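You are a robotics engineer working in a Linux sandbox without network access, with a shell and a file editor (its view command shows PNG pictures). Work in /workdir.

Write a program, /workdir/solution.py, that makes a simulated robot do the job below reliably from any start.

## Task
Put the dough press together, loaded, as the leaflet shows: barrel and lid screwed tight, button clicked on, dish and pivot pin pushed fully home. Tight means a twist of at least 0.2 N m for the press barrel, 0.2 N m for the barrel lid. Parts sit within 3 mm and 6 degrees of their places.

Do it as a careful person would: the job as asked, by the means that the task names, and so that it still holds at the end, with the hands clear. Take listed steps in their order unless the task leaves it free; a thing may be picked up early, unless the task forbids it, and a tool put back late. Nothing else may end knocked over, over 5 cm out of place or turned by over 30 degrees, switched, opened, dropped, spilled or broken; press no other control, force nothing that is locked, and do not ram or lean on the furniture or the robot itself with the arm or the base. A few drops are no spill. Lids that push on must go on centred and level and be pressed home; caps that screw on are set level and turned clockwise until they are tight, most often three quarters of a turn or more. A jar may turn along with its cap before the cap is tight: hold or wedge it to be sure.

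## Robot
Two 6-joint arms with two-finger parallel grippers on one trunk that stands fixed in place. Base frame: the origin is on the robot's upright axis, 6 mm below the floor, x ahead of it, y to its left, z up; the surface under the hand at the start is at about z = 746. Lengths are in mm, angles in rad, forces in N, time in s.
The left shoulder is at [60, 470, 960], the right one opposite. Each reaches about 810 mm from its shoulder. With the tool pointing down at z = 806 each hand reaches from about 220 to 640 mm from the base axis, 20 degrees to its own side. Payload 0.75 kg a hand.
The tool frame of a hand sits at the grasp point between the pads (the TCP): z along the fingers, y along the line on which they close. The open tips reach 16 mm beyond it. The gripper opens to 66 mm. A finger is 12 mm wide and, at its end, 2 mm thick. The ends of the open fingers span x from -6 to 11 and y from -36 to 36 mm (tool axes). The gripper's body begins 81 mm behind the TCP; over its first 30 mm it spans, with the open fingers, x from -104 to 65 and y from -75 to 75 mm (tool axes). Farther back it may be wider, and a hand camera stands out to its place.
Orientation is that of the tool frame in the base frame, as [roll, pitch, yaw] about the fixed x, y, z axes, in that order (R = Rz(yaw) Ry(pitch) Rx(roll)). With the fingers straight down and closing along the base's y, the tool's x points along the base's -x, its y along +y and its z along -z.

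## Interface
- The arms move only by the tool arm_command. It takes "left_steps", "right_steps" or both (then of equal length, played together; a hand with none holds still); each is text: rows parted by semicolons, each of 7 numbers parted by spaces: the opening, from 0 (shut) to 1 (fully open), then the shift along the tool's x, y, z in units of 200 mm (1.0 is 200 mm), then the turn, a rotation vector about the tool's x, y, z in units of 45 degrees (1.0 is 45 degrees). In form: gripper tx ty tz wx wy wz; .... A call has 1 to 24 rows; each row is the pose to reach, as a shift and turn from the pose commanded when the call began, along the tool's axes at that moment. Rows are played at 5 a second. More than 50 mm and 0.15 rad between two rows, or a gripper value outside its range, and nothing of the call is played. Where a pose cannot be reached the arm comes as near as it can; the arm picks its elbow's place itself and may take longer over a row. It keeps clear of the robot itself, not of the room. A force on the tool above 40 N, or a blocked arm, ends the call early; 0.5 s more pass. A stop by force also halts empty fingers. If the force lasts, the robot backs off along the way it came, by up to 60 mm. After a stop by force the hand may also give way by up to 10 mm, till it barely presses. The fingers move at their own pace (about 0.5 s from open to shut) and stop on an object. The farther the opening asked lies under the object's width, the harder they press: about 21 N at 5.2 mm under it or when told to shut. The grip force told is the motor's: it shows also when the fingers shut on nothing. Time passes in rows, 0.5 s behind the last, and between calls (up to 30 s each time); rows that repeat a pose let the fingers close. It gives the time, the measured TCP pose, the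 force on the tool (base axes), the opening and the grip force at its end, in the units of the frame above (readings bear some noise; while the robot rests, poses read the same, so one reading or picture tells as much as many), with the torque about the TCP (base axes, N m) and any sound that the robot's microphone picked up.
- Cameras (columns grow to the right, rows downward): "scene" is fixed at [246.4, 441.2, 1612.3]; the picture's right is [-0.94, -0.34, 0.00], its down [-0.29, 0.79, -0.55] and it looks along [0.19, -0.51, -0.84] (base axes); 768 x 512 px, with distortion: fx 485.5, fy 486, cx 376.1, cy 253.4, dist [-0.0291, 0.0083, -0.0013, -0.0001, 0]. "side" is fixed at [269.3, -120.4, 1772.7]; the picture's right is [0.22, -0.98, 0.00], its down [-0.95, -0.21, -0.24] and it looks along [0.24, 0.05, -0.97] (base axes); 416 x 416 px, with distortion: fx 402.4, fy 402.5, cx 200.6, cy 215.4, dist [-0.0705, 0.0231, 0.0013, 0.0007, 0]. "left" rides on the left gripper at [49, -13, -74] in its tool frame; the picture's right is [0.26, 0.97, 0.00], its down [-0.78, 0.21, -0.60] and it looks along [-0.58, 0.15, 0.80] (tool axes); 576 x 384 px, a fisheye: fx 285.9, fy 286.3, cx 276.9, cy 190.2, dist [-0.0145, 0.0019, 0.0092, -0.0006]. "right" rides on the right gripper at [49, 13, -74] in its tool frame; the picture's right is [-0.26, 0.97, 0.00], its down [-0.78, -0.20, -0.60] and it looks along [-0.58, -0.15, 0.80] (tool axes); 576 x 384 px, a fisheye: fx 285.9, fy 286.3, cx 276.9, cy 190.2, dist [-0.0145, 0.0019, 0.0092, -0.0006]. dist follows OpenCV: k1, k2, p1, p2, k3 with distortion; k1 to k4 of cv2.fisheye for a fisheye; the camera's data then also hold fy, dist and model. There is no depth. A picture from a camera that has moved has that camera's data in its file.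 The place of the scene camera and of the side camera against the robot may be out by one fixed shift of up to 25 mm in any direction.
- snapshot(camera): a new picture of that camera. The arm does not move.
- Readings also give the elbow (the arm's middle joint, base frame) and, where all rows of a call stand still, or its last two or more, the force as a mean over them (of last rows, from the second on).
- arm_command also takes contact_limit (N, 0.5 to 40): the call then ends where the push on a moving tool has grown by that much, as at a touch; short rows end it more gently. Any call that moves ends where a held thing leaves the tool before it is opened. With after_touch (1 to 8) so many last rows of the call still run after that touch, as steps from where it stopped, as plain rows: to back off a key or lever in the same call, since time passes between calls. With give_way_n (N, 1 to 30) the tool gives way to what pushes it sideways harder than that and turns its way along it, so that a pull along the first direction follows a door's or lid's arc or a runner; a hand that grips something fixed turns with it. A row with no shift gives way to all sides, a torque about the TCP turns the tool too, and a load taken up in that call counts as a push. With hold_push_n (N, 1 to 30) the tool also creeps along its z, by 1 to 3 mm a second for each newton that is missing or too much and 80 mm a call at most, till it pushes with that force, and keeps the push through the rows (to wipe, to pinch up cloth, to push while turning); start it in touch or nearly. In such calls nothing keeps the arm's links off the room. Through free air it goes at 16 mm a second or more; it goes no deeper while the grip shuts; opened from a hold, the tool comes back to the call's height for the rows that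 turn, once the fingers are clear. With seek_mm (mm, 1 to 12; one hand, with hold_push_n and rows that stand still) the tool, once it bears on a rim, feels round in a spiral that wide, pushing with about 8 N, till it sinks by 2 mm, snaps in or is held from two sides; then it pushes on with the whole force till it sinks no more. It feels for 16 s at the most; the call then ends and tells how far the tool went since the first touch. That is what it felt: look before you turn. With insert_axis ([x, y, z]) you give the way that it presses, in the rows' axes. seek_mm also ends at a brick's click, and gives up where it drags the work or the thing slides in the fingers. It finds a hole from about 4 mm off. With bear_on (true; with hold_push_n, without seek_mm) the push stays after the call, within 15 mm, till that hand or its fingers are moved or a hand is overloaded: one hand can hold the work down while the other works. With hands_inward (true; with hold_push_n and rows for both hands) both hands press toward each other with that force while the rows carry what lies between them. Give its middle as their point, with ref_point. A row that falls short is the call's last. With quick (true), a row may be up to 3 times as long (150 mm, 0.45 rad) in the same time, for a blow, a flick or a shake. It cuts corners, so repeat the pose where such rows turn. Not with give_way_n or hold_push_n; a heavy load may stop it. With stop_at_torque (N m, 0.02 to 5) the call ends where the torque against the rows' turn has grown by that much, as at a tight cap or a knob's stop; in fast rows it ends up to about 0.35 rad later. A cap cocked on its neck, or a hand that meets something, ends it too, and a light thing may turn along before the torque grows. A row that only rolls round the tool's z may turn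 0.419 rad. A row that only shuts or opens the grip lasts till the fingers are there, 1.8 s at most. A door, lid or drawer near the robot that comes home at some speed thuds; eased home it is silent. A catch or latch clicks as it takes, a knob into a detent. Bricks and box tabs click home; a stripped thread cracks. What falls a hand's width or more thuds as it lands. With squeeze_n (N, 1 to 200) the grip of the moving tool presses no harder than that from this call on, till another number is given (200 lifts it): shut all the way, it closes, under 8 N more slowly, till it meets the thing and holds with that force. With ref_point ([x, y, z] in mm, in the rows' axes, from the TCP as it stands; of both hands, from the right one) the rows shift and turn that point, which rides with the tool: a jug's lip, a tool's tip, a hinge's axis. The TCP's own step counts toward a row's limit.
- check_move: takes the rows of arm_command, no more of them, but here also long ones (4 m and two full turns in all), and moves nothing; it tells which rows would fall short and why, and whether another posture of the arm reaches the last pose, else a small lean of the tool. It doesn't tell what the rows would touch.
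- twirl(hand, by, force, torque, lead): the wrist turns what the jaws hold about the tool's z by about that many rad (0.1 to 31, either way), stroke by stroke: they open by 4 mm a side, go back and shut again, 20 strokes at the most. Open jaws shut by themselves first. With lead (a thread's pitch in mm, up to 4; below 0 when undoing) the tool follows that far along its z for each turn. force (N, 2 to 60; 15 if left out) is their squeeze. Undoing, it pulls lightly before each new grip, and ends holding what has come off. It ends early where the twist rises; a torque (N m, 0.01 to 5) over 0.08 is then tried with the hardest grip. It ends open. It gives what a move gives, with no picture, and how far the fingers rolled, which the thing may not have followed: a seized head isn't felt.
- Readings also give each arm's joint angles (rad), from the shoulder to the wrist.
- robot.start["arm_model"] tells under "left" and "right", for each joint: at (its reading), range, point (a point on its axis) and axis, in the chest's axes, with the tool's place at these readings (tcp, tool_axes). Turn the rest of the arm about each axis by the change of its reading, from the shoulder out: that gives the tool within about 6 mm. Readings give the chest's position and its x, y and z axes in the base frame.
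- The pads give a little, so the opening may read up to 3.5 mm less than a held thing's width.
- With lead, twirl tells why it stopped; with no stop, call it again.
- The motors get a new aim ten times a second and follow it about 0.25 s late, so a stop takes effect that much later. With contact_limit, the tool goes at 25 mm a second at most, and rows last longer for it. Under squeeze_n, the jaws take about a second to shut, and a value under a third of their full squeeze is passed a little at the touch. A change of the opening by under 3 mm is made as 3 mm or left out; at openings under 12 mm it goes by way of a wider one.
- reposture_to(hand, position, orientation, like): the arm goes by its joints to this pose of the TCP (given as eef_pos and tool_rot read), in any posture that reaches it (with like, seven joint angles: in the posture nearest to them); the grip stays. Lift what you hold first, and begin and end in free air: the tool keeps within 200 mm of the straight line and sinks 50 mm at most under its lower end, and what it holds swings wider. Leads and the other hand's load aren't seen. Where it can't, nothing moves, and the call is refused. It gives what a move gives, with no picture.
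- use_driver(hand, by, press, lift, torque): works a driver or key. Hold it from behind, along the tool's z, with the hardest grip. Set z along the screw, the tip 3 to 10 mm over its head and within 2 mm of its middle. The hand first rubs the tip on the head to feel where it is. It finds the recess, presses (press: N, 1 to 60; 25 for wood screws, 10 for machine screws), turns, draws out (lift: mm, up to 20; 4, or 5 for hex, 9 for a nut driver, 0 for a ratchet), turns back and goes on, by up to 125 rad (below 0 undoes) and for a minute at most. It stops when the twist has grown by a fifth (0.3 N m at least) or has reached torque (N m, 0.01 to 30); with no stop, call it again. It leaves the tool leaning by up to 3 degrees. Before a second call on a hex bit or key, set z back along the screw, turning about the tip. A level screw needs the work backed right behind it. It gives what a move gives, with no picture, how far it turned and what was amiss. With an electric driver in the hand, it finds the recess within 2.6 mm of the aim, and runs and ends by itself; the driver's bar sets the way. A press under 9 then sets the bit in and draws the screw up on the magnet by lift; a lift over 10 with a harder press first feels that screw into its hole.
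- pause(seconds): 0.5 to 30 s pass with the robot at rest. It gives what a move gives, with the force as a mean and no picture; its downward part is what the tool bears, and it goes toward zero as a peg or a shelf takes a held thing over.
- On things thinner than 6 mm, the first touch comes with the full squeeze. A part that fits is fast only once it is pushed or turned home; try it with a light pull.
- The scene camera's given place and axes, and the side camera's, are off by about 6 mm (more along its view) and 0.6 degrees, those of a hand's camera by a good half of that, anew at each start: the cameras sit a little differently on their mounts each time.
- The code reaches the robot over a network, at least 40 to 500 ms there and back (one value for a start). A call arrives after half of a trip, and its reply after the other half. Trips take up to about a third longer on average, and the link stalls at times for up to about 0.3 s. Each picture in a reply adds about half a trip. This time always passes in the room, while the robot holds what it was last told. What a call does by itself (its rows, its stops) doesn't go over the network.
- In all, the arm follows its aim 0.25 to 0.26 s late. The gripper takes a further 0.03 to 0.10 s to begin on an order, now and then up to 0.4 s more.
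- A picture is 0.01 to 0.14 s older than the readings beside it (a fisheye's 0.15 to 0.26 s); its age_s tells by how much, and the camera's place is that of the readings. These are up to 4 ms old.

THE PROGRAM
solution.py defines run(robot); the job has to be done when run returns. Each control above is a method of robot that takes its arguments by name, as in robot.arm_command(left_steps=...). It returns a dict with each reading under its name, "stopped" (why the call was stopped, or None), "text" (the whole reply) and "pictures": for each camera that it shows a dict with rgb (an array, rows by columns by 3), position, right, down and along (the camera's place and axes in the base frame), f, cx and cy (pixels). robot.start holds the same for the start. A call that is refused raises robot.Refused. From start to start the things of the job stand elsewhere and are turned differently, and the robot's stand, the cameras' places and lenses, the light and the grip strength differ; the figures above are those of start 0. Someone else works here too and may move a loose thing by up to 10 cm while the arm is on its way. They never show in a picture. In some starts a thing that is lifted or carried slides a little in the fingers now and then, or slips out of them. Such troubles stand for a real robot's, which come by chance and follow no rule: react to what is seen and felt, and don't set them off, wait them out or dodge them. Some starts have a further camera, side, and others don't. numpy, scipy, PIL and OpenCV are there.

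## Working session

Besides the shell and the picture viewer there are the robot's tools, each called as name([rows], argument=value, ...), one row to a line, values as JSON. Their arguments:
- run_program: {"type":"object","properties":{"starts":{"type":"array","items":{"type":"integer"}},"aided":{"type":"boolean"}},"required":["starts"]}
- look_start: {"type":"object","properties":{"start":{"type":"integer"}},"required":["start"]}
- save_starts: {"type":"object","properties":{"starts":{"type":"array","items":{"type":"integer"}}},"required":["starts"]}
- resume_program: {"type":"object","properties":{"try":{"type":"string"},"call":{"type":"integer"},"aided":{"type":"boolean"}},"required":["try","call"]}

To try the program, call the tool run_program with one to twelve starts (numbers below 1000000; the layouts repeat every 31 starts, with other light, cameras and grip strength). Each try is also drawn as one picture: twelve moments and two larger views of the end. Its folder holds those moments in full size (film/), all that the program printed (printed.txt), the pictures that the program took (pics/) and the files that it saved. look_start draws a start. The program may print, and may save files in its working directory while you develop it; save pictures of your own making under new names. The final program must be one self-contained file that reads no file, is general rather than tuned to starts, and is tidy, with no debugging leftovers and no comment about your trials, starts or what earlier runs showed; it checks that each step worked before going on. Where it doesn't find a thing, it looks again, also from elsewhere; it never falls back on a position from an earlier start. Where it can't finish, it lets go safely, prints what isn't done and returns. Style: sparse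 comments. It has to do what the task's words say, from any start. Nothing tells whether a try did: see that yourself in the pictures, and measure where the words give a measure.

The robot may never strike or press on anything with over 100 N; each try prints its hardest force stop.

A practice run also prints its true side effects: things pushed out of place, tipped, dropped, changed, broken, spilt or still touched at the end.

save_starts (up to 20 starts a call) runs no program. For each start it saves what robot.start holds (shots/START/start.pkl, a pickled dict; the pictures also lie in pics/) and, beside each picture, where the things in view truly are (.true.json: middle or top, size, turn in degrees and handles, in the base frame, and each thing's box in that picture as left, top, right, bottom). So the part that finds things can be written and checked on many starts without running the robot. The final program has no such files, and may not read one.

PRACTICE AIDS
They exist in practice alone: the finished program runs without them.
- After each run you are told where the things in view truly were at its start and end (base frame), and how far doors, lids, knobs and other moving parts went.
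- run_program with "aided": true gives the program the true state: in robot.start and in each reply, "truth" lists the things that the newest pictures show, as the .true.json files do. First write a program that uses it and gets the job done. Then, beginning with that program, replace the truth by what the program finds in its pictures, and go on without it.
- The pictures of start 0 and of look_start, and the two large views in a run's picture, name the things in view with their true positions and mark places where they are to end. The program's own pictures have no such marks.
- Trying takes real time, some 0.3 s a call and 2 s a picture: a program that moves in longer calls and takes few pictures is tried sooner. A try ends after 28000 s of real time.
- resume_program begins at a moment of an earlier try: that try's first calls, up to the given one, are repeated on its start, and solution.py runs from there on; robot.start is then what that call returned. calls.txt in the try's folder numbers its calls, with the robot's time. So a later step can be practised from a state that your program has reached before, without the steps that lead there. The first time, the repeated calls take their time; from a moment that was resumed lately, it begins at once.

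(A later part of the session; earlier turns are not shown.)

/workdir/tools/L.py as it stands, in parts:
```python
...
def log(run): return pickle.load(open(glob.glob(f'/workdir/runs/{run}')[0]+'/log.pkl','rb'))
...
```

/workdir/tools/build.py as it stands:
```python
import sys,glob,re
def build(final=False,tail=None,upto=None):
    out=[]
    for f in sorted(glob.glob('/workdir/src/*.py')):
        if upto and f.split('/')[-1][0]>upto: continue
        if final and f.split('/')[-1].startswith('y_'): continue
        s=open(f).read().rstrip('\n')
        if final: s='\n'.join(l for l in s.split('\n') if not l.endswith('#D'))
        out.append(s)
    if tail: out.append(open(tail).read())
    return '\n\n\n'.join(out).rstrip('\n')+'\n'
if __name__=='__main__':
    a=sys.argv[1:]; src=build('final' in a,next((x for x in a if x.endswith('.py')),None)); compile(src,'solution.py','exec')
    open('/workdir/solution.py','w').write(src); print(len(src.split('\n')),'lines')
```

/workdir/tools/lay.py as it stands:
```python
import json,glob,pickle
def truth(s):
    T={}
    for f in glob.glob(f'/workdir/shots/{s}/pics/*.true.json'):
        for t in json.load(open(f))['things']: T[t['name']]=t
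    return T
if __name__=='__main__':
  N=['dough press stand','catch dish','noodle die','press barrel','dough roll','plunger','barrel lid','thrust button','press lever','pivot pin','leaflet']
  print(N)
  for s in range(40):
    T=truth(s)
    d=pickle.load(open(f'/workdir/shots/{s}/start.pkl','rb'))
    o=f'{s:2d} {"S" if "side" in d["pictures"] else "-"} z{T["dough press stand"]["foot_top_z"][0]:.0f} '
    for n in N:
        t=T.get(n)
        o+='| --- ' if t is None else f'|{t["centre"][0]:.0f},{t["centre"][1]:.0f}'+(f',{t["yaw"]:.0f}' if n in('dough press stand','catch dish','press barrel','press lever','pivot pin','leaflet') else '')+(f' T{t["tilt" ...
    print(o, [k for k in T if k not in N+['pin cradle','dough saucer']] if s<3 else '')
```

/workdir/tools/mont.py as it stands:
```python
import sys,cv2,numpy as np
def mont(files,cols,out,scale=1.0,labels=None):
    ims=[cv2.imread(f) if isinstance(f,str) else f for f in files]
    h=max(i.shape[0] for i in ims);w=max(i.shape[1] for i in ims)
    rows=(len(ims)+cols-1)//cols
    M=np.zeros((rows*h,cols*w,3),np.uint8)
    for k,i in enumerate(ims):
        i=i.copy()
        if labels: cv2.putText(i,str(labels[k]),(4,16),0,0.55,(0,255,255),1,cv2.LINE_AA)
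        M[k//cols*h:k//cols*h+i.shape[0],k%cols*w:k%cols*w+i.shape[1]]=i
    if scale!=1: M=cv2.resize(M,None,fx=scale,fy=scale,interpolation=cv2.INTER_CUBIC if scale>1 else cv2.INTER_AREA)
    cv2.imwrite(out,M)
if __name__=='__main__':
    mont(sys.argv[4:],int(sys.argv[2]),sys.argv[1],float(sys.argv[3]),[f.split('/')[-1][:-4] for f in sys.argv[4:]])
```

View /workdir/start0/pics/000_scene.png

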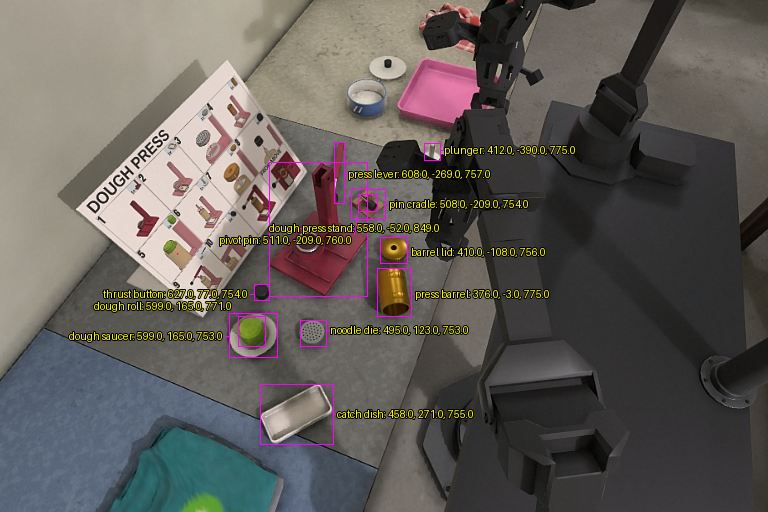

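View /workdir/runs/008_start22/film.png

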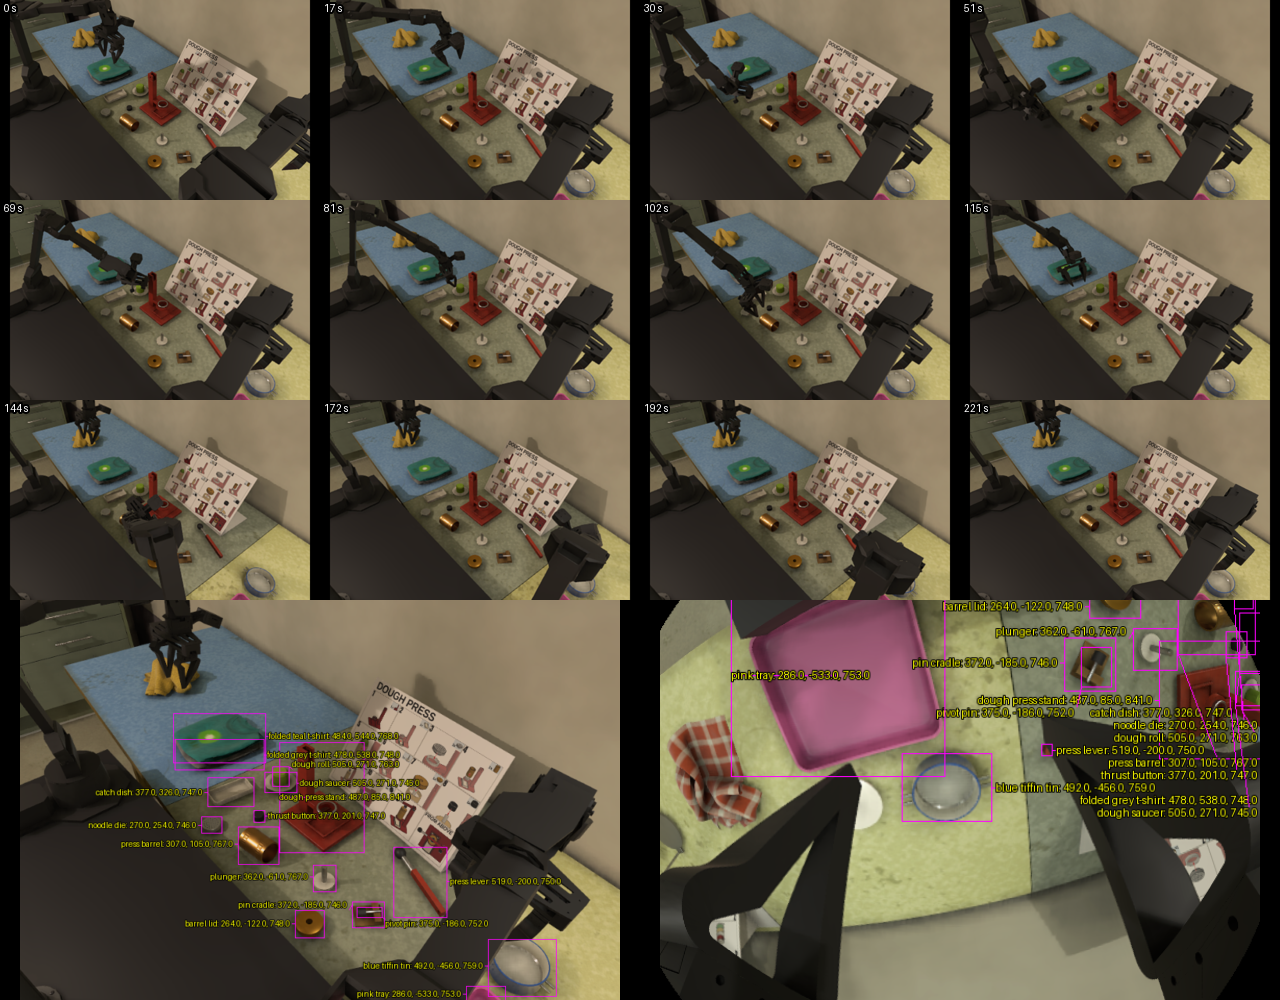

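```bash
cd /workdir && python3 tools/lay.py | head -33; cat shots/0/pics/000_scene.true.json; cat runs/008_start22/printed.txt | tail -5; cat runs/007_start16/solution.py; cat runs/007_start16/printed.txt
```

```text
['dough press stand', 'catch dish', 'noodle die', 'press barrel', 'dough roll', 'plunger', 'barrel lid', 'thrust button', 'press lever', 'pivot pin', 'leaflet']
 0 S z746 |558,-52,-101|458,271,-40|495,123|376,-3,116|599,165|412,-390|410,-108|627,77|608,-269,-75|511,-209,-115| ---  []
 1 S z734 |454,145,-36|336,417,70|281,46|238,292,-14|475,403|328,-47|265,-144|606,-121|507,-109,-78|433,-94,-84|726,107,-83 ['blue tiffin tin']
 2 S z747 |506,50,-79|509,222,-85|361,18|668,106,60|627,330|425,-95|357,-194|361,188|646,-95,-97|559,-219,-120| ---  ['pink tray']
 3 S z748 |478,78,-113|317,337,-101|448,322|576,358,70|470,469|329,77|411,-94|340,-27|635,-22,-84|533,-102,-75|785,196,-93 
 4 S z732 |474,119,-156|423,331,158|318,210|648,35,-93|557,281|332,-106|464,-76|377,-46|610,-126,-89|327,-196,-101| ---  
 5 S z744 |428,53,84|521,240,94|342,374|378,245,-93|462,365|297,159|273,-168|275,43|552,-161,-99|456,-167,-126| ---  
 6 S z741 |546,27,-85|291,255,170|402,37|270,64,158|423,233|291,-33|398,-176|289,-144|516,-252,-76|314,-253,-89| ---  
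 7 S z737 |534,44,-85|593,223,78|433,396|385,115,-130|538,339|392,-204|376,-79|667,115|665,-58,-100|499,-113,-122| ---  
 8 S z746 |545,44,153|327,312,1|421,277|358,126,34|529,256|340,-2|379,-239|421,-116|535,-233,-93|465,-274,-97| ---  
 9 S z748 |381,22,172|409,331,-169|599,169|633,43,106|591,318|356,188|328,-188|439,185|595,-128,-120|478,-204,-111| ---  
10 S z748 |464,6,-93|316,68,-69|386,222|507,166,-61|584,285|325,-126|473,-182|587,164|581,-217,-72|359,-238,-62|762,77,-94 
11 S z736 |460,-56,-92|303,89,145|313,-71|576,101,127|455,232|453,95|605,-357|271,-285|602,-183,-96|423,-282,-123|762,47,-94 
12 S z734 |387,135,-178|261,389,-77|262,137|306,280,-174|449,292|236,20|418,-13|205,-91|513,-140,-88|394,-117,-112|675,182,-102 
13 S z749 |548,-45,-103|423,121,-5|336,7|691,-68,-144|603,216|367,-90|383,-186|490,-175|677,-274,-92|539,-270,-129| ---  
14 S z745 |434,-93,58|362,294,49|370,180|524,100,98|495,236|280,-125|320,-282|260,4|606,-167,-70|460,-293,-112| ---  
15 S z742 |544,120,-8|336,244,-160|570,264|493,-48,129|472,273|237,67|377,30|360,132|609,-124,-79|488,-262,-117| ---  
16 S z732 |477,100,9|296,314,12|389,244|612,277,-125|420,355|274,-68|236,-186|237,75|497,-147,-113|362,-203,-113|678,-50,-93 
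17 S z747 |591,105,-132|312,370,-176|289,-6|519,-72,-2|457,304|311,154|400,-49|423,-217|607,-207,-107|342,-185,-117| ---  
18 S z733 |454,86,-28|341,364,-172|292,135|648,46,-118|489,282|342,-188|527,-91|427,-205|653,-119,-89|395,-94,-92| ---  
19 S z733 |549,51,59|263,68,-26|372,99|370,282,20|520,236|379,-19|244,-229|393,-170|540,-178,-130|336,-261,-98| ---  
20 S z738 |594,38,-8|444,308,-124|442,161|391,55,100|623,197|445,-86|365,-206|472,32|580,-150,-116|478,-191,-126| ---  
21 S z732 |529,160,-88|426,422,-81|373,253|334,102,-12|561,342|350,-124|473,-16|616,-184|541,-44,-95|443,-136,-101| ---  
22 S z738 |486,87,91|377,326,-98|270,254|307,105,-83|505,271|362,-61|264,-122|377,201|519,-200,-109|375,-186,-129| ---  
23 S z749 |533,63,-59|279,242,94|354,159|259,102,5|415,304|351,-43|465,-297|457,-215|569,-174,-99|371,-188,-92| ---  
24 S z733 |387,71,-128|283,323,-102|284,227|566,194,-17|424,269|498,-149|573,-26|458,-277|593,-211,-76|401,-135,-85| ---  
25 S z743 |519,12,-4|365,284,-130|475,156|327,64,82|540,264|348,-295|360,-166|286,150|558,-208,-77|445,-247,-123| ---  
26 S z748 |512,53,156|355,345,25|329,93|286,229,15|479,257|320,-271|273,-185|310,-18|561,-183,-109|443,-124,-126| ---  
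27 S z742 |410,-26,1|326,221,113|613,-63|592,121,-87|485,190|266,82|462,-383|258,-101|580,-207,-78|389,-176,-85| ---  
28 S z742 |315,261,-13|292,403,76|568,102|559,343,-134|459,458|288,103|327,-107|510,-84|435,52,-58|326,-24,-90| ---  
29 S z738 |272,86,-115|282,280,4|531,47|461,222,87|399,336|434,-12|315,-93|410,-81|527,-173,-85|368,-197,-130| ---  
30 S z745 |556,106,-158|372,16,47|304,224|353,355,-123|559,272|334,-227|393,-124|480,-207|630,-173,-107|513,-132,-110| ---  
31 S z746 |558,-52,-101|458,271,-40|495,123|376,-3,116|599,165|412,-390|410,-109|627,77|608,-270,-75|510,-209,-115| ---  
{"time_s": 0.0, "things": [{"name": "dough press stand", "centre": [558.0, -52.0, 849.0], "size": [165.0, 140.0, 206.0], "yaw": -101.0, "tilt": 0, "foot_top_z": [746.0, 952.0], "box": [269, 162, 367, 296]}, {"name": "catch dish", "centre": [458.0, 271.0, 755.0], "size": [56.0, 115.0, 17.0], "yaw": -40.0, "tilt": 0, "foot_top_z": [746.0, 763.0], "box": [260, 384, 333, 444]}, {"name": "noodle die", "centre": [495.0, 123.0, 753.0], "size": [49.0, 49.0, 14.0], "yaw": 66.0, "tilt": 0, "foot_top_z": [746.0, 761.0], "box": [300, 320, 326, 346]}, {"name": "dough roll", "centre": [599.0, 165.0, 771.0], "size": [44.0, 43.0, 40.0], "yaw": -88.0, "tilt": 0, "foot_top_z": [751.0, 791.0], "box": [238, 316, 265, 346]}, {"name": "plunger", "centre": [412.0, -390.0, 775.0], "size": [49.0, 49.0, 57.0], "yaw": 133.0, "tilt": 0, "foot_top_z": [746.0, 803.0], "box": [424, 143, 440, 160]}, {"name": "press lever", "centre": [608.0, -269.0, 757.0], "size": [191.0, 28.0, 28.0], "yaw": -75.0, "tilt": 2, "foot_top_z": [740.0, 775.0], "box": [334, 142, 344, 203]}, {"name": "pivot pin", "centre": [511.0, -209.0, 760.0], "size": [20.0, 20.0, 51.0], "yaw": -115.0, "tilt": 90, "foot_top_z": [749.0, 772.0], "box":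 [358, 194, 377, 211]}, {"name": "press barrel", "centre": [376.0, -3.0, 775.0], "size": [58.0, 58.0, 76.0], "yaw": 116.0, "tilt": 90, "foot_top_z": [746.0, 804.0], "box": [377, 268, 411, 316]}, {"name": "barrel lid", "centre": [410.0, -108.0, 756.0], "size": [58.0, 58.0, 19.0], "yaw": 169.0, "tilt": 0, "foot_top_z": [746.0, 765.0], "box": [380, 237, 407, 263]}, {"name": "thrust button", "centre": [627.0, 77.0, 754.0], "size": [29.0, 29.0, 16.0], "yaw": 144.0, "tilt": 0, "foot_top_z": [746.0, 763.0], "box": [254, 284, 269, 300]}, {"name": "pin cradle", "centre": [508.0, -209.0, 754.0], "size": [50.0, 60.0, 16.0], "yaw": -114.0, "tilt": 0, "foot_top_z": [746.0, 762.0], "box": [351, 189, 385, 219]}, {"name": "dough saucer", "centre": [599.0, 165.0, 753.0], "size": [90.0, 90.0, 13.0], "yaw": -88.0, "tilt": 0, "foot_top_z": [746.0, 759.0], "box": [229, 313, 277, 357]}]}right score 0.78 True 1.674748660691693 [-1.72 -0.81  0.42  6.9  -0.37  0.68 -0.02  0.06  0.59  0.57  0.64  0.29 -0.81 -0.25 -0.14  0.  ] [478.84  66.64 741.2  158.77]
skip plunger
skip press lever
skip pivot pin
skip barrel lid
import sys; sys.path.insert(0,'/workdir/dev')
from x import *
def run(robot):
    x=X(robot); tt=x.truth
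    park={h:tool((300,-SG[h]*380,1080),0,0) for h in SG}
    for h in SG: x.joint(h,park[h])
    h='right'
    x.joint(h,tool((520,-250,1000),0,25))
    for p in ((590,-190,860),(590,-130,850),(590,-60,850),(590,-10,850),(590,40,860)):
        T=tool(p,5,25)
        x.joint(h,T); x.show(h); x.snap(h,'leaf')
    x.joint(h,tool((560,-120,900),0,25));x.joint(h,tool((480,-250,1000),0,25))
    # hand shape
    x.joint('left',park['left'])
    for roll in (0,90,180-20,-90):
        x.joint('right',tool((330,-130,1020),0,0,0)@mk(rz(rad(roll-60))))
        if roll==0: 
            T=lookat('left',(330,-130,1075),-60,55,260,off=8); x.joint('left',T)
        x.snap('left','hand'); x.snap('scene','hand')
    x.joint('left',park['left'])
    x.joint('right',tool((400,-330,900),0,60))
    for g in (1,.75,.5,.25,0):
        x.line(h,x.cmd[h],g=g,hold=4); x.snap(h,'finger')
    x.line(h,x.cmd[h],g=1)
    for T in (tool((400,-200,870),40,0),tool((500,-120,900),40,40),tool((330,-330,900),40,10)):
        x.joint(h,T,hold=2); q=ik(h,T); x.log.append(('id',q))
        amp=np.array([.012,.016,.016,.03,.03,.03])*np.array([1,1,-1,1,1,1])
        for k in (1,2,3,2,1,0,-1,-2,-3,-2,-1,0,1,1,1,1.2,1.4,1.6,1.8,2):
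            x.rows(h,[fk(h,q+amp*k)])
    x.save()
 right t 8.5 pos [ 588.1 -194.3  865.6] err [-1.9 -4.3  5.6] rot [ 0.51  0.52 -0.36] F [-9.5, -5.4, 0.0] M [-0.08, 0.16, -0.08] w 65.9 0.2
 right t 10.2 pos [ 588.7 -128.9  855.4] err [-1.3  1.1  5.4] rot [0.69 0.25 0.12] F [-11.9, -9.0, 0.4] M [0.09, -0.11, 0.05] w 65.9 0.1
 right t 11.9 pos [593.  -61.2 855.3] err [ 3.  -1.2  5.3] rot [ 0.37 -0.29 -0.05] F [-5.1, -4.8, 1.5] M [0.01, -0.15, -0.02] w 65.9 0.0
no ik [590. -10. 850.]
 right t 11.9 pos [593.  -61.2 855.3] err [ 3.  -1.2  5.3] rot [ 0.37 -0.29 -0.05] F [-5.1, -4.8, 1.5] M [0.01, -0.15, -0.02] w 65.9 0.0
no ik [590.  40. 860.]
 right t 11.9 pos [593.  -61.2 855.3] err [ 3.  -1.2  5.3] rot [ 0.37 -0.29 -0.05] F [-5.1, -4.8, 1.5] M [0.01, -0.15, -0.02] w 65.9 0.0
```

```bash
cd /workdir && ls runs/007_start16/pics v; cat dev/x.py | head -70
```

```text
runs/007_start16/pics:
008_right.png

v:
m.png
m2.png
import numpy as np, pickle, json, time
from scipy.spatial.transform import Rotation as Rot
np.set_printoptions(precision=2,suppress=True,linewidth=170)
rad=np.radians; deg=np.degrees
def rx(a): c,s=np.cos(a),np.sin(a); return np.array([[1,0,0],[0,c,-s],[0,s,c]])
def ry(a): c,s=np.cos(a),np.sin(a); return np.array([[c,0,s],[0,1,0],[-s,0,c]])
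def rz(a): c,s=np.cos(a),np.sin(a); return np.array([[c,-s,0],[s,c,0],[0,0,1]])
def mk(R=None,p=(0,0,0)):
    T=np.eye(4)
    if R is not None: T[:3,:3]=R
    T[:3,3]=p; return T
def tr(x=0,y=0,z=0): return mk(None,(x,y,z))
inv=np.linalg.inv
def rv(R): return Rot.from_matrix(R[:3,:3]).as_rotvec()
def ex(v): return Rot.from_rotvec(v).as_matrix()
def pose(r,h): return mk(Rot.from_euler('xyz',r[h+'_tool_rot']).as_matrix(),r[h+'_eef_pos'])
DOWN=np.diag([-1.,1,-1])
RT=np.array([[0,0,1.],[0,1,0],[-1,0,0]])
LO=np.array([-3.054,-1.815,0.25,-3.054,-1.83,-3.054]); HI=np.array([3.054,1.221,3.106,3.054,2.199,3.054])
SG={'left':-1,'right':1}
def qin(h,q7): s=SG[h]; return np.array([s*q7[0],q7[1],q7[3],s*q7[4],q7[5],s*q7[6]])
def qout(h,q): s=SG[h]; return [s*q[0],q[1],0.0,q[2],s*q[3],q[4],s*q[5]]
def sh(h): return np.array([60,-470.*SG[h],960])
def frames(h,q):
    A=mk(rz(q[0]),sh(h)); B=A@mk(ry(q[1])); C=B@mk(ry(q[2]-np.pi/2),(59.55,0,300)); D=C@mk(rx(q[3]),(300,0,0)); E=D@mk(ry(q[4])); F=E@mk(rx(q[5]))
    return A,B,C,D,E,F,F@mk(RT,(199.7,0,0))
def fk(h,q): return frames(h,q)[-1]
def iks(h,T):
    w=T[:3,3]-199.7*T[:3,2]-sh(h); a=np.arctan2(w[1],w[0]); r=np.hypot(w[0],w[1]); d=np.linalg.norm(w); L=np.hypot(59.55,300); o=np.arctan2(59.55,300)
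    c=(d*d-L*L-300**2)/(2*L*300)
    if abs(c)>1: return []
    b=np.arccos(c); q2=np.arctan2(r,w[2])-np.arctan2(300*np.sin(b),L+300*c)-o; q3=b+o
    M=(rz(a)@ry(q2+q3-np.pi/2)).T@T[:3,:3]@RT.T
    out=[]
    for s in(1,-1):
        q5=s*np.arccos(np.clip(M[0,0],-1,1)); q4=np.arctan2(s*M[1,0],-s*M[2,0]); q6=np.arctan2(s*M[0,1],s*M[0,2])
        q=np.array([a,q2,q3,q4,q5,q6])
        if (q>=LO).all() and (q<=HI).all(): out.append(q)
    return out
def ik(h,T,ref=None):
    s=iks(h,T)
    if not s: return None
    return min(s,key=lambda q:abs(q[3]) if ref is None else np.abs(q-ref).sum())
def tool(p,az,tilt,roll=0):
    return mk(rz(rad(az))@ry(-rad(tilt))@DOWN@rz(rad(roll)),p)
def azto(h,p): d=np.array(p)[:2]-sh(h)[:2]; return deg(np.arctan2(d[1],d[0]))
class X:
    def __init__(s,robot):
        s.robot=robot; s.r=robot.start; s.cmd={h:pose(s.r,h) for h in SG}; s.g={h:1. for h in SG}; s.log=[]; s.truth={}
        s.upd(robot.start)
    def upd(s,r):
        for t in r.get('truth',[]): s.truth[t['name']]=t
    def q(s,h): return qin(h,s.r[h+'_joint angles'])
    def T(s,h): return pose(s.r,h)
    def rows(s,h,Ts,g=None,**kw):
        if g is not None: s.g[h]=g
        out=None
        for k in range(0,len(Ts),24):
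            I=inv(s.cmd[h]); rows=[]
            for T in Ts[k:k+24]:
                D=I@T; rows.append(' '.join('%.5f'%v for v in [s.g[h],*(D[:3,3]/200),*(rv(D)/(np.pi/4))]))
            s.r=s.robot.arm_command(**{h+'_steps':';'.join(rows)},**kw); s.cmd[h]=T
            s.log.append(('move',h,T,{a:b for a,b in s.r.items() if a!='pictures'}))
            if s.r['stopped']:
                print('STOP',s.r['stopped']); s.cmd[h]=s.T(h); break
        return s.r
    def line(s,h,T,g=None,step=40,astep=0.13,hold=0,**kw):
        A=s.cmd[h]; w=rv(T[:3,:3]@A[:3,:3].T); p=T[:3,3]-A[:3,3]
        n=int(max(np.linalg.norm(p)/step,np.linalg.norm(w)/astep))+1
        return s.rows(h,[mk(ex(w*(i+1)/n)@A[:3,:3],A[:3,3]+p*(i+1)/n) for i in range(n)]+[T]*hold,g,**kw)
```

```bash
cd /workdir && cat > /tmp/a.py <<'E'
import sys; sys.path.insert(0,'/workdir/tools')
from L import *
S=[l for l in log('007_start16') if l[0]=='snap' and l[2]=='leaf']
ims=[cv2.resize(l[3]['pictures'][l[1]]['rgb'][::-1,::-1,::-1],None,fx=1.7,fy=1.7,interpolation=cv2.INTER_CUBIC) for l in S[:3]]
mont(ims[1:3],2,'/workdir/v/m.png')
E
python3 /tmp/a.py
```

```text
(no output)
```

View /workdir/v/m.png

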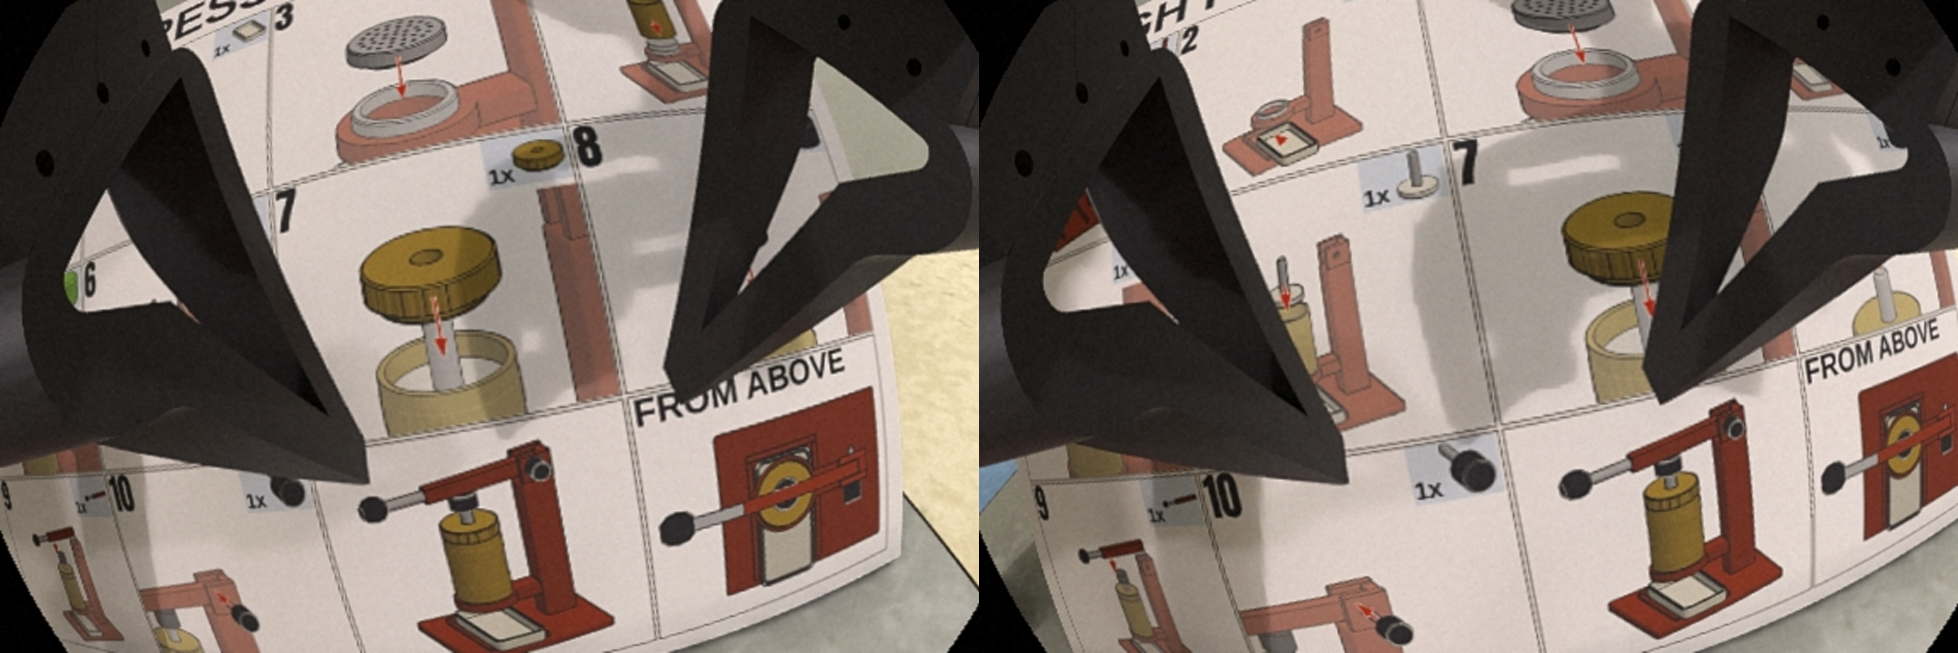

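```bash
cd /workdir && cat runs/010_start29/out.txt | cut -c1-130; cat runs/005_start9/printed.txt | cut -c1-220 | tail -22; cat runs/005_start9/solution.py | tail -22
```

```text
zero1 t 5.6 e [ -4.7  -6.3 -11.8   1.4   0.   -0.2] pos [-2.8  3.7 -6.6] rot [ 7.2 16.6  5.1]
zero1 t 6.5 e [ -4.7  -6.3 -11.8   1.4   0.   -0.2] pos [-2.8  3.7 -6.6] rot [ 7.2 16.6  5.1]
zero1 t 7.3 e [ -4.7  -6.3 -11.8   1.4   0.   -0.2] pos [-2.8  3.7 -6.6] rot [ 7.2 16.6  5.1]
zero1 t 8.2 e [ -4.7  -6.3 -11.8   1.4   0.   -0.2] pos [-2.8  3.7 -6.6] rot [ 7.2 16.6  5.1]
zero1 t 9.0 e [ -4.7  -6.3 -11.8   1.4   0.   -0.2] pos [-2.8  3.7 -6.6] rot [ 7.2 16.6  5.1]
zero1 t 9.8 e [ -4.7  -6.3 -11.8   1.4   0.   -0.2] pos [-2.8  3.7 -6.6] rot [ 7.2 16.6  5.1]
zero5 t 11.5 e [ -4.7  -6.3 -11.8   1.4   0.   -0.2] pos [-2.8  3.7 -6.6] rot [ 7.2 16.6  5.1]
zero5 t 13.1 e [ -4.7  -6.3 -11.8   1.4   0.   -0.2] pos [-2.8  3.7 -6.6] rot [ 7.2 16.6  5.1]
zero5 t 14.8 e [ -4.7  -6.3 -11.8   1.4   0.   -0.2] pos [-2.8  3.7 -6.6] rot [ 7.2 16.6  5.1]
zero5 t 16.4 e [ -4.8  -6.5 -11.3   1.4  -0.2  -0.3] pos [-2.7  3.7 -6.6] rot [ 7.2 16.6  5.1]
tiny t 17.3 e [ -4.5  -5.8 -10.7   1.4  -0.5   0. ] pos [-2.6  3.5 -6.4] rot [ 6.7 15.7  5.1]
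tiny t 18.1 e [-2.9 -5.9 -9.9  1.3  0.7  0.7] pos [-2.5  2.6 -6.4] rot [ 5.8 13.9  4.1]
tiny t 18.9 e [-3.  -5.7 -9.   1.3 -0.3  0.6] pos [-2.4  2.6 -6.4] rot [ 5.8 13.9  4.1]
tiny t 19.8 e [-3.  -5.3 -8.6  1.3 -1.2  0.6] pos [-2.4  2.6 -6.4] rot [ 5.8 13.9  4.1]
tiny t 20.6 e [-3.  -5.5 -7.1  1.3 -2.4  0.6] pos [-2.2  2.5 -6.4] rot [ 5.8 13.9  4.1]
tiny t 21.5 e [-3.  -4.6 -7.4  1.3 -1.   0.5] pos [-2.   2.4 -6.3] rot [ 4.8 12.2  4.1]
tiny t 22.3 e [-2.9 -4.4 -7.3  0.3 -2.7 -1.5] pos [-2.2  2.6 -6.5] rot [ 6.6 12.7  1.5]
tiny t 23.2 e [-3.3 -3.2 -7.   1.5  2.2  0.2] pos [-1.2  2.1 -6. ] rot [2.4 7.8 4.1]
2mm t 24.0 e [-3.3 -0.6 -5.3  1.6  0.9  0.1] pos [-0.8  1.9 -6.3] rot [1.  5.1 4.1]
2mm t 24.8 e [-3.3 -0.4 -3.4  1.6 -1.2  0.1] pos [-0.6  1.8 -7.7] rot [1.  5.1 4.1]
2mm t 25.7 e [-3.6 -2.7 -2.4  1.7  0.  -0.2] pos [ -0.2   1.7 -10.4] rot [1.  5.1 4.1]
2mm t 26.5 e [-3.3 -0.2 -3.3  1.6 -2.6  0.1] pos [ -0.8   1.9 -11.6] rot [1.5 6.  4.1]
2mm t 27.4 e [-3.  -2.  -1.6  1.6 -1.4  0.4] pos [ -0.3   1.5 -13.9] rot [1.  5.1 4.1]
2mm t 28.2 e [-3.3 -1.4 -5.9  1.6  1.2  0. ] pos [ -1.    2.  -16.8] rot [1.5 6.  4.1]
2mm t 29.1 e [-3.3  0.  -7.6  1.7  2.5  0. ] pos [ -1.2   2.1 -18.6] rot [1.  5.1 4.1]
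2mm t 29.9 e [-3.6  0.5 -5.3  1.7 -0.2 -0.3] pos [ -0.9   2.1 -19.8] rot [1.  5.1 4.1]
2mm hold t 31.1 e [-3.3 -0.3 -3.   1.7 -1.8 -0. ] pos [ -0.6   1.8 -21.5] rot [1.  5.1 4.1]
2mm hold t 32.4 e [-2.3 -0.8 -2.9  1.9 -1.3 -1.1] pos [ -0.8   1.3 -23.7] rot [1.  5.1 2.1]
2mm hold t 33.6 e [-2.3 -0.2 -0.9  1.9 -4.  -1.1] pos [ -0.6   1.2 -24.9] rot [1.  5.1 2.1]
2mm hold t 34.9 e [-2.2 -1.7 -4.3  1.9 -0.  -1. ] pos [ -1.1   1.4 -28.5] rot [1.5 6.  2.1]
2mm hold t 36.1 e [-2.4 -0.9 -5.4  2.   1.2 -1.3] pos [ -1.1   1.5 -30.4] rot [1.  5.1 2.1]
2mm hold t 37.4 e [-2.8 -2.2 -3.9  2.   0.1 -1.7] pos [ -0.9   1.6 -32.6] rot [1.5 6.  2.1]
2mm hold t 38.6 e [-2.  -3.2 -1.7  1.9 -0.2 -0.8] pos [ -0.5   1.  -34.4] rot [1.  5.1 2.1]
2mm hold t 39.8 e [-1.8 -3.   0.3  1.8 -2.4 -0.6] pos [ -0.3   0.8 -35.8] rot [1.  5.1 2.1]
2mm up cl t 40.7 e [-2.2 -6.2 -5.4  1.9  3.6 -1.1] pos [ -1.2   1.5 -36.8] rot [2.5 7.8 2.1]
2mm up cl t 41.5 e [-2.3 -9.  -8.3  1.9  9.3 -1.3] pos [ -1.3   1.6 -36.8] rot [2.5 7.8 2.1]
2mm up cl t 42.4 e [ -2.  -12.5 -10.3   1.7   7.8  -0.8] pos [ -2.5   2.1 -37.1] rot [ 5.8 13.9  2.1]
2mm up cl t 43.2 e [ -2.  -15.1 -12.6   1.6   7.7  -0.8] pos [ -3.4   2.6 -37. ] rot [ 8.2 18.3  2.1]
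2mm up cl t 44.1 e [ -2.9 -18.6 -13.3   2.1   6.5  -2.1] pos [ -3.9   3.2 -36.9] rot [10.5 23.1  1.9]
2mm up cl t 44.9 e [ -1.8 -22.2 -11.4   1.3   4.5  -0.4] pos [ -4.1   2.9 -36.1] rot [12.5 26.2  2.1]
2mm up cl t 45.8 e [ -1.9 -25.1 -12.3   1.3   8.3  -0.4] pos [ -3.9   2.8 -35.6] rot [12.5 26.2  2.1]
2mm up cl t 46.6 e [ -1.8 -27.8 -15.5   1.1   9.3  -0.2] pos [ -4.9   3.3 -35.8] rot [14.9 30.6  2.1]
repos t 47.5 e [ -2.  -31.3 -16.2   1.    7.4  -0.4] pos [ -5.6   3.8 -35.7] rot [17.8 35.9  2.1]
repos t 48.3 e [ -1.9 -34.1 -16.8   0.9   7.9  -0.2] pos [ -5.9   3.9 -35.2] rot [19.2 38.5  2.1]
repos t 49.2 e [ -2.6 -36.9 -15.6   1.    7.5  -1. ] pos [ -5.6   4.1 -34.2] rot [20.1 40.3  2.1]
repos t 50.0 e [ -2.  -39.1 -15.3   0.8   6.4  -0.3] pos [ -5.9   4.  -33.2] rot [21.6 42.9  2.1]
repos t 50.9 e [ -1.6 -42.6 -14.    0.6   4.6   0.2] pos [ -6.1   3.9 -32.5] rot [23.5 46.4  2.1]
repos t 51.7 e [ -2.6 -42.9 -15.    0.8   5.8  -0.9] pos [ -5.9   4.3 -30.9] rot [23.5 46.4  2.1]
repos t 52.6 e [ -1.9 -43.3 -15.7   0.7   7.   -0.1] pos [ -6.    4.  -29.3] rot [23.5 46.4  2.1]
repos t 53.4 e [ -2.1 -44.2 -12.7   0.7   4.9  -0.3] pos [ -5.4   3.8 -26.9] rot [23.5 46.4  2.1]
repos same t 54.3 e [ -2.  -44.3 -11.9   0.7   4.1  -0.2] pos [ -5.3   3.7 -26.7] rot [23.5 46.4  2.1]
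repos same t 55.1 e [ -2.  -44.3 -11.9   0.7   4.1  -0.2] pos [ -5.3   3.7 -26.7] rot [23.5 46.4  2.1]
repos same t 55.9 e [ -2.  -44.3 -11.9   0.7   4.1  -0.2] pos [ -5.3   3.7 -26.7] rot [23.5 46.4  2.1]
zero1 t 56.8 e [ -2.  -44.3 -11.9   0.7   4.1  -0.2] pos [ -5.3   3.7 -26.7] rot [23.5 46.4  2.1]
zero1 t 57.6 e [ -2.  -44.3 -11.9   0.7   4.1  -0.2] pos [ -5.3   3.7 -26.7] rot [23.5 46.4  2.1]
zero1 t 58.5 e [ -2.  -44.3 -11.9   0.7   4.1  -0.2] pos [ -5.3   3.7 -26.7] rot [23.5 46.4  2.1]
zero1 t 59.3 e [ -2.  -44.3 -11.9   0.7   4.1  -0.2] pos [ -5.3   3.7 -26.7] rot [23.5 46.4  2.1]
zero1 t 60.1 e [ -2.  -44.3 -11.9   0.7   4.1  -0.2] pos [ -5.3   3.7 -26.7] rot [23.5 46.4  2.1]
zero1 t 61.0 e [ -2.  -44.3 -11.9   0.7   4.1  -0.2] pos [ -5.3   3.7 -26.7] rot [23.5 46.4  2.1]
 left t 59.6 pos [ 369.2   27.5 1005.2] err [-2.99  1.42  3.06] rot [-0.03 -0.01 -0.05] F [-4.9, 10.2, -3.6] M [-0.16, 0.01, -0.09] w 66.1 0.0
 left t 64.3 pos [ 426.3   71.8 1003. ] err [-0.18  1.71  0.86] rot [-0.2  -0.02  0.4 ] F [-8.6, 6.7, -2.1] M [0.01, -0.06, 0.05] w 66.1 0.0
skip 0 0 160 True
 left t 69.0 pos [319.5  56.6 908.5] err [0.44 0.48 4.82] rot [-0.31 -0.11 -0.16] F [-5.3, 7.9, -1.2] M [-0.16, -0.06, -0.02] w 66.1 0.1
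 left t 74.7 pos [ 414.6   79.  1012.9] err [0.15 0.45 2.4 ] rot [-0.59  0.13  0.27] F [-9.7, 12.1, -5.9] M [-0.17, -0.12, 0.0] w 66.1 0.0
skip 0 0 300 True
 right t 85.0 pos [ 332.1  -24.8 1016.6] err [-0.93 -1.91  6.1 ] rot [0.3  0.05 0.05] F [-7.6, -13.4, -5.3] M [0.24, -0.08, 0.04] w 66.1 0.1
 right t 89.7 pos [298.9 -82.5 973.2] err [-0.21 -4.13  2.17] rot [ 0.03  0.08 -0.03] F [-3.4, -7.3, -0.6] M [-0.16, 0.14, 0.03] w 66.1 0.1
 right t 94.0 pos [373.7 -96.3 959.6] err [ 0.78 -3.77  2.1 ] rot [ 0.08  0.4  -0.27] F [-6.0, -5.6, -0.7] M [-0.05, 0.11, 0.05] w 66.1 0.0
 right t 98.8 pos [416.1 -76.4 967.9] err [-0.68 -1.64  0.93] rot [ 0.11  0.15 -0.39] F [-10.1, -9.1, -2.4] M [0.02, -0.18, -0.07] w 66.1 0.0
 right t 104.0 pos [270.8 -13.  959.8] err [ 0.18 -3.42  2.3 ] rot [ 0.07  0.05 -0.15] F [-2.3, -8.1, -0.9] M [-0.11, 0.1, -0.07] w 66.1 0.0
 right t 108.9 pos [280.5  38.5 969.5] err [ 1.18 -0.89  2.53] rot [-0.04 -0.28  0.1 ] F [-3.6, -14.5, -3.4] M [0.18, -0.02, 0.07] w 66.1 0.0
 right t 114.2 pos [301.5 -84.7 932. ] err [ 1.62 -0.52  9.08] rot [ 0.62 -0.48  0.16] F [0.2, 0.9, 2.8] M [-0.1, 0.04, -0.03] w 66.1 0.1
 right t 119.5 pos [ 362.5 -111.1  926.8] err [-1.34 -0.58  3.88] rot [ 0.37 -0.08  0.18] F [-1.3, -2.2, 1.7] M [-0.04, 0.07, 0.16] w 66.1 0.1
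 right t 125.3 pos [259.3 -33.  927.7] err [ 1.64 -3.6   4.78] rot [-0.   -0.23 -0.48] F [-2.0, -6.7, 0.8] M [-0.14, -0.03, -0.17] w 66.1 0.0
 right t 130.4 pos [ 391.1  -30.5 1002.8] err [-2.1  -2.55  0.66] rot [-0.03  0.53 -0.11] F [-5.3, -7.5, -2.7] M [-0.15, 0.12, 0.03] w 66.1 0.1
 right t 134.9 pos [ 428.8  -41.7 1005.9] err [-0.05 -3.17  3.76] rot [ 0.03 -0.03 -0.49] F [-8.8, -8.2, -4.1] M [0.05, -0.12, -0.1] w 66.1 0.1
 right t 139.6 pos [ 371.9   -1.6 1002.8] err [-0.79 -4.67  0.66] rot [-0.03  0.21  0.13] F [-4.6, -9.7, -2.7] M [-0.02, 0.09, -0.02] w 66.1 0.1
skip 0 0 160 True
 right t 144.5 pos [319.8  -3.3 908.1] err [-0.56  0.24  4.42] rot [ 0.05 -0.07  0.1 ] F [-5.3, -9.7, -1.0] M [0.16, -0.05, 0.02] w 66.1 0.1
skip 0 0 300 True
skip 0 0 300 True
def run(robot):
    x=X(robot); tt=x.truth
    st=tt['dough press stand']; z0=st['foot_top_z'][0]
    S=mk(rz(rad(st['yaw'])),st['centre'][:2]+[z0])
    park={h:tool((300,-SG[h]*380,1080),0,0) for h in SG}
    for h in SG: x.joint(h,park[h])
    x.snap('scene'); x.snap('side')
    rng=np.random.default_rng(0)
    def clear(T):
        pts=np.array([[a,b,c,1] for a in(-104,0,65) for b in(-75,0,75) for c in(-81,-130)]+[[0,b,c,1] for b in(-40,0,40) for c in(16,-30)])
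        P=(inv(S)@T@pts.T).T
        return P[:,2].min()>95 and all(p[2]>240 or np.hypot(p[0]+45,p[1])>65 for p in P)
    for h in SG:
        c=S@[0,0,80,1]; az=azto(h,c)
        for daz,tilt,dist,tg,roll in [(0,0,300,(0,0,60),0),(0,25,280,(0,0,80),0),(35,25,260,(0,0,80),0),(60,20,260,(0,0,80),0),(-35,25,260,(0,0,80),0),(-60,20,260,(0,0,80),0),(0,45,240,(0,0,100),0),(30,45,240,(0,0,100),0),(-30,45,240,(0,0,100),0),(0,30,170,(-45,0,190),0),(40,30,170,(-45,0,190),0),(-40,30,170,(-45,0,190),0),(0,0,160,(-45,0,190),0),(0,10,190,(35,0,60),0),(0,0,300,(0,0,60),80),(0,0,300,(0,0,60),-80)]:
            T=lookat(h,(S@[*tg,1])[:3],az+daz,tilt,dist,off=14,roll=roll)
            if ik(h,T) is None or not clear(T): print('skip',daz,tilt,dist,ik(h,T) is None); continue
            x.joint(h,tool((T[0,3]*.8,T[1,3]*.6-SG[h]*.4*470,1060),az,20))
            x.joint(h,T,hold=2); x.show(h); x.snap(h,'stand')
        x.joint(h,tool((T[0,3]*.8,T[1,3]*.6-SG[h]*.4*470,1060),az,20))
        x.joint(h,park[h])
    x.save()
```

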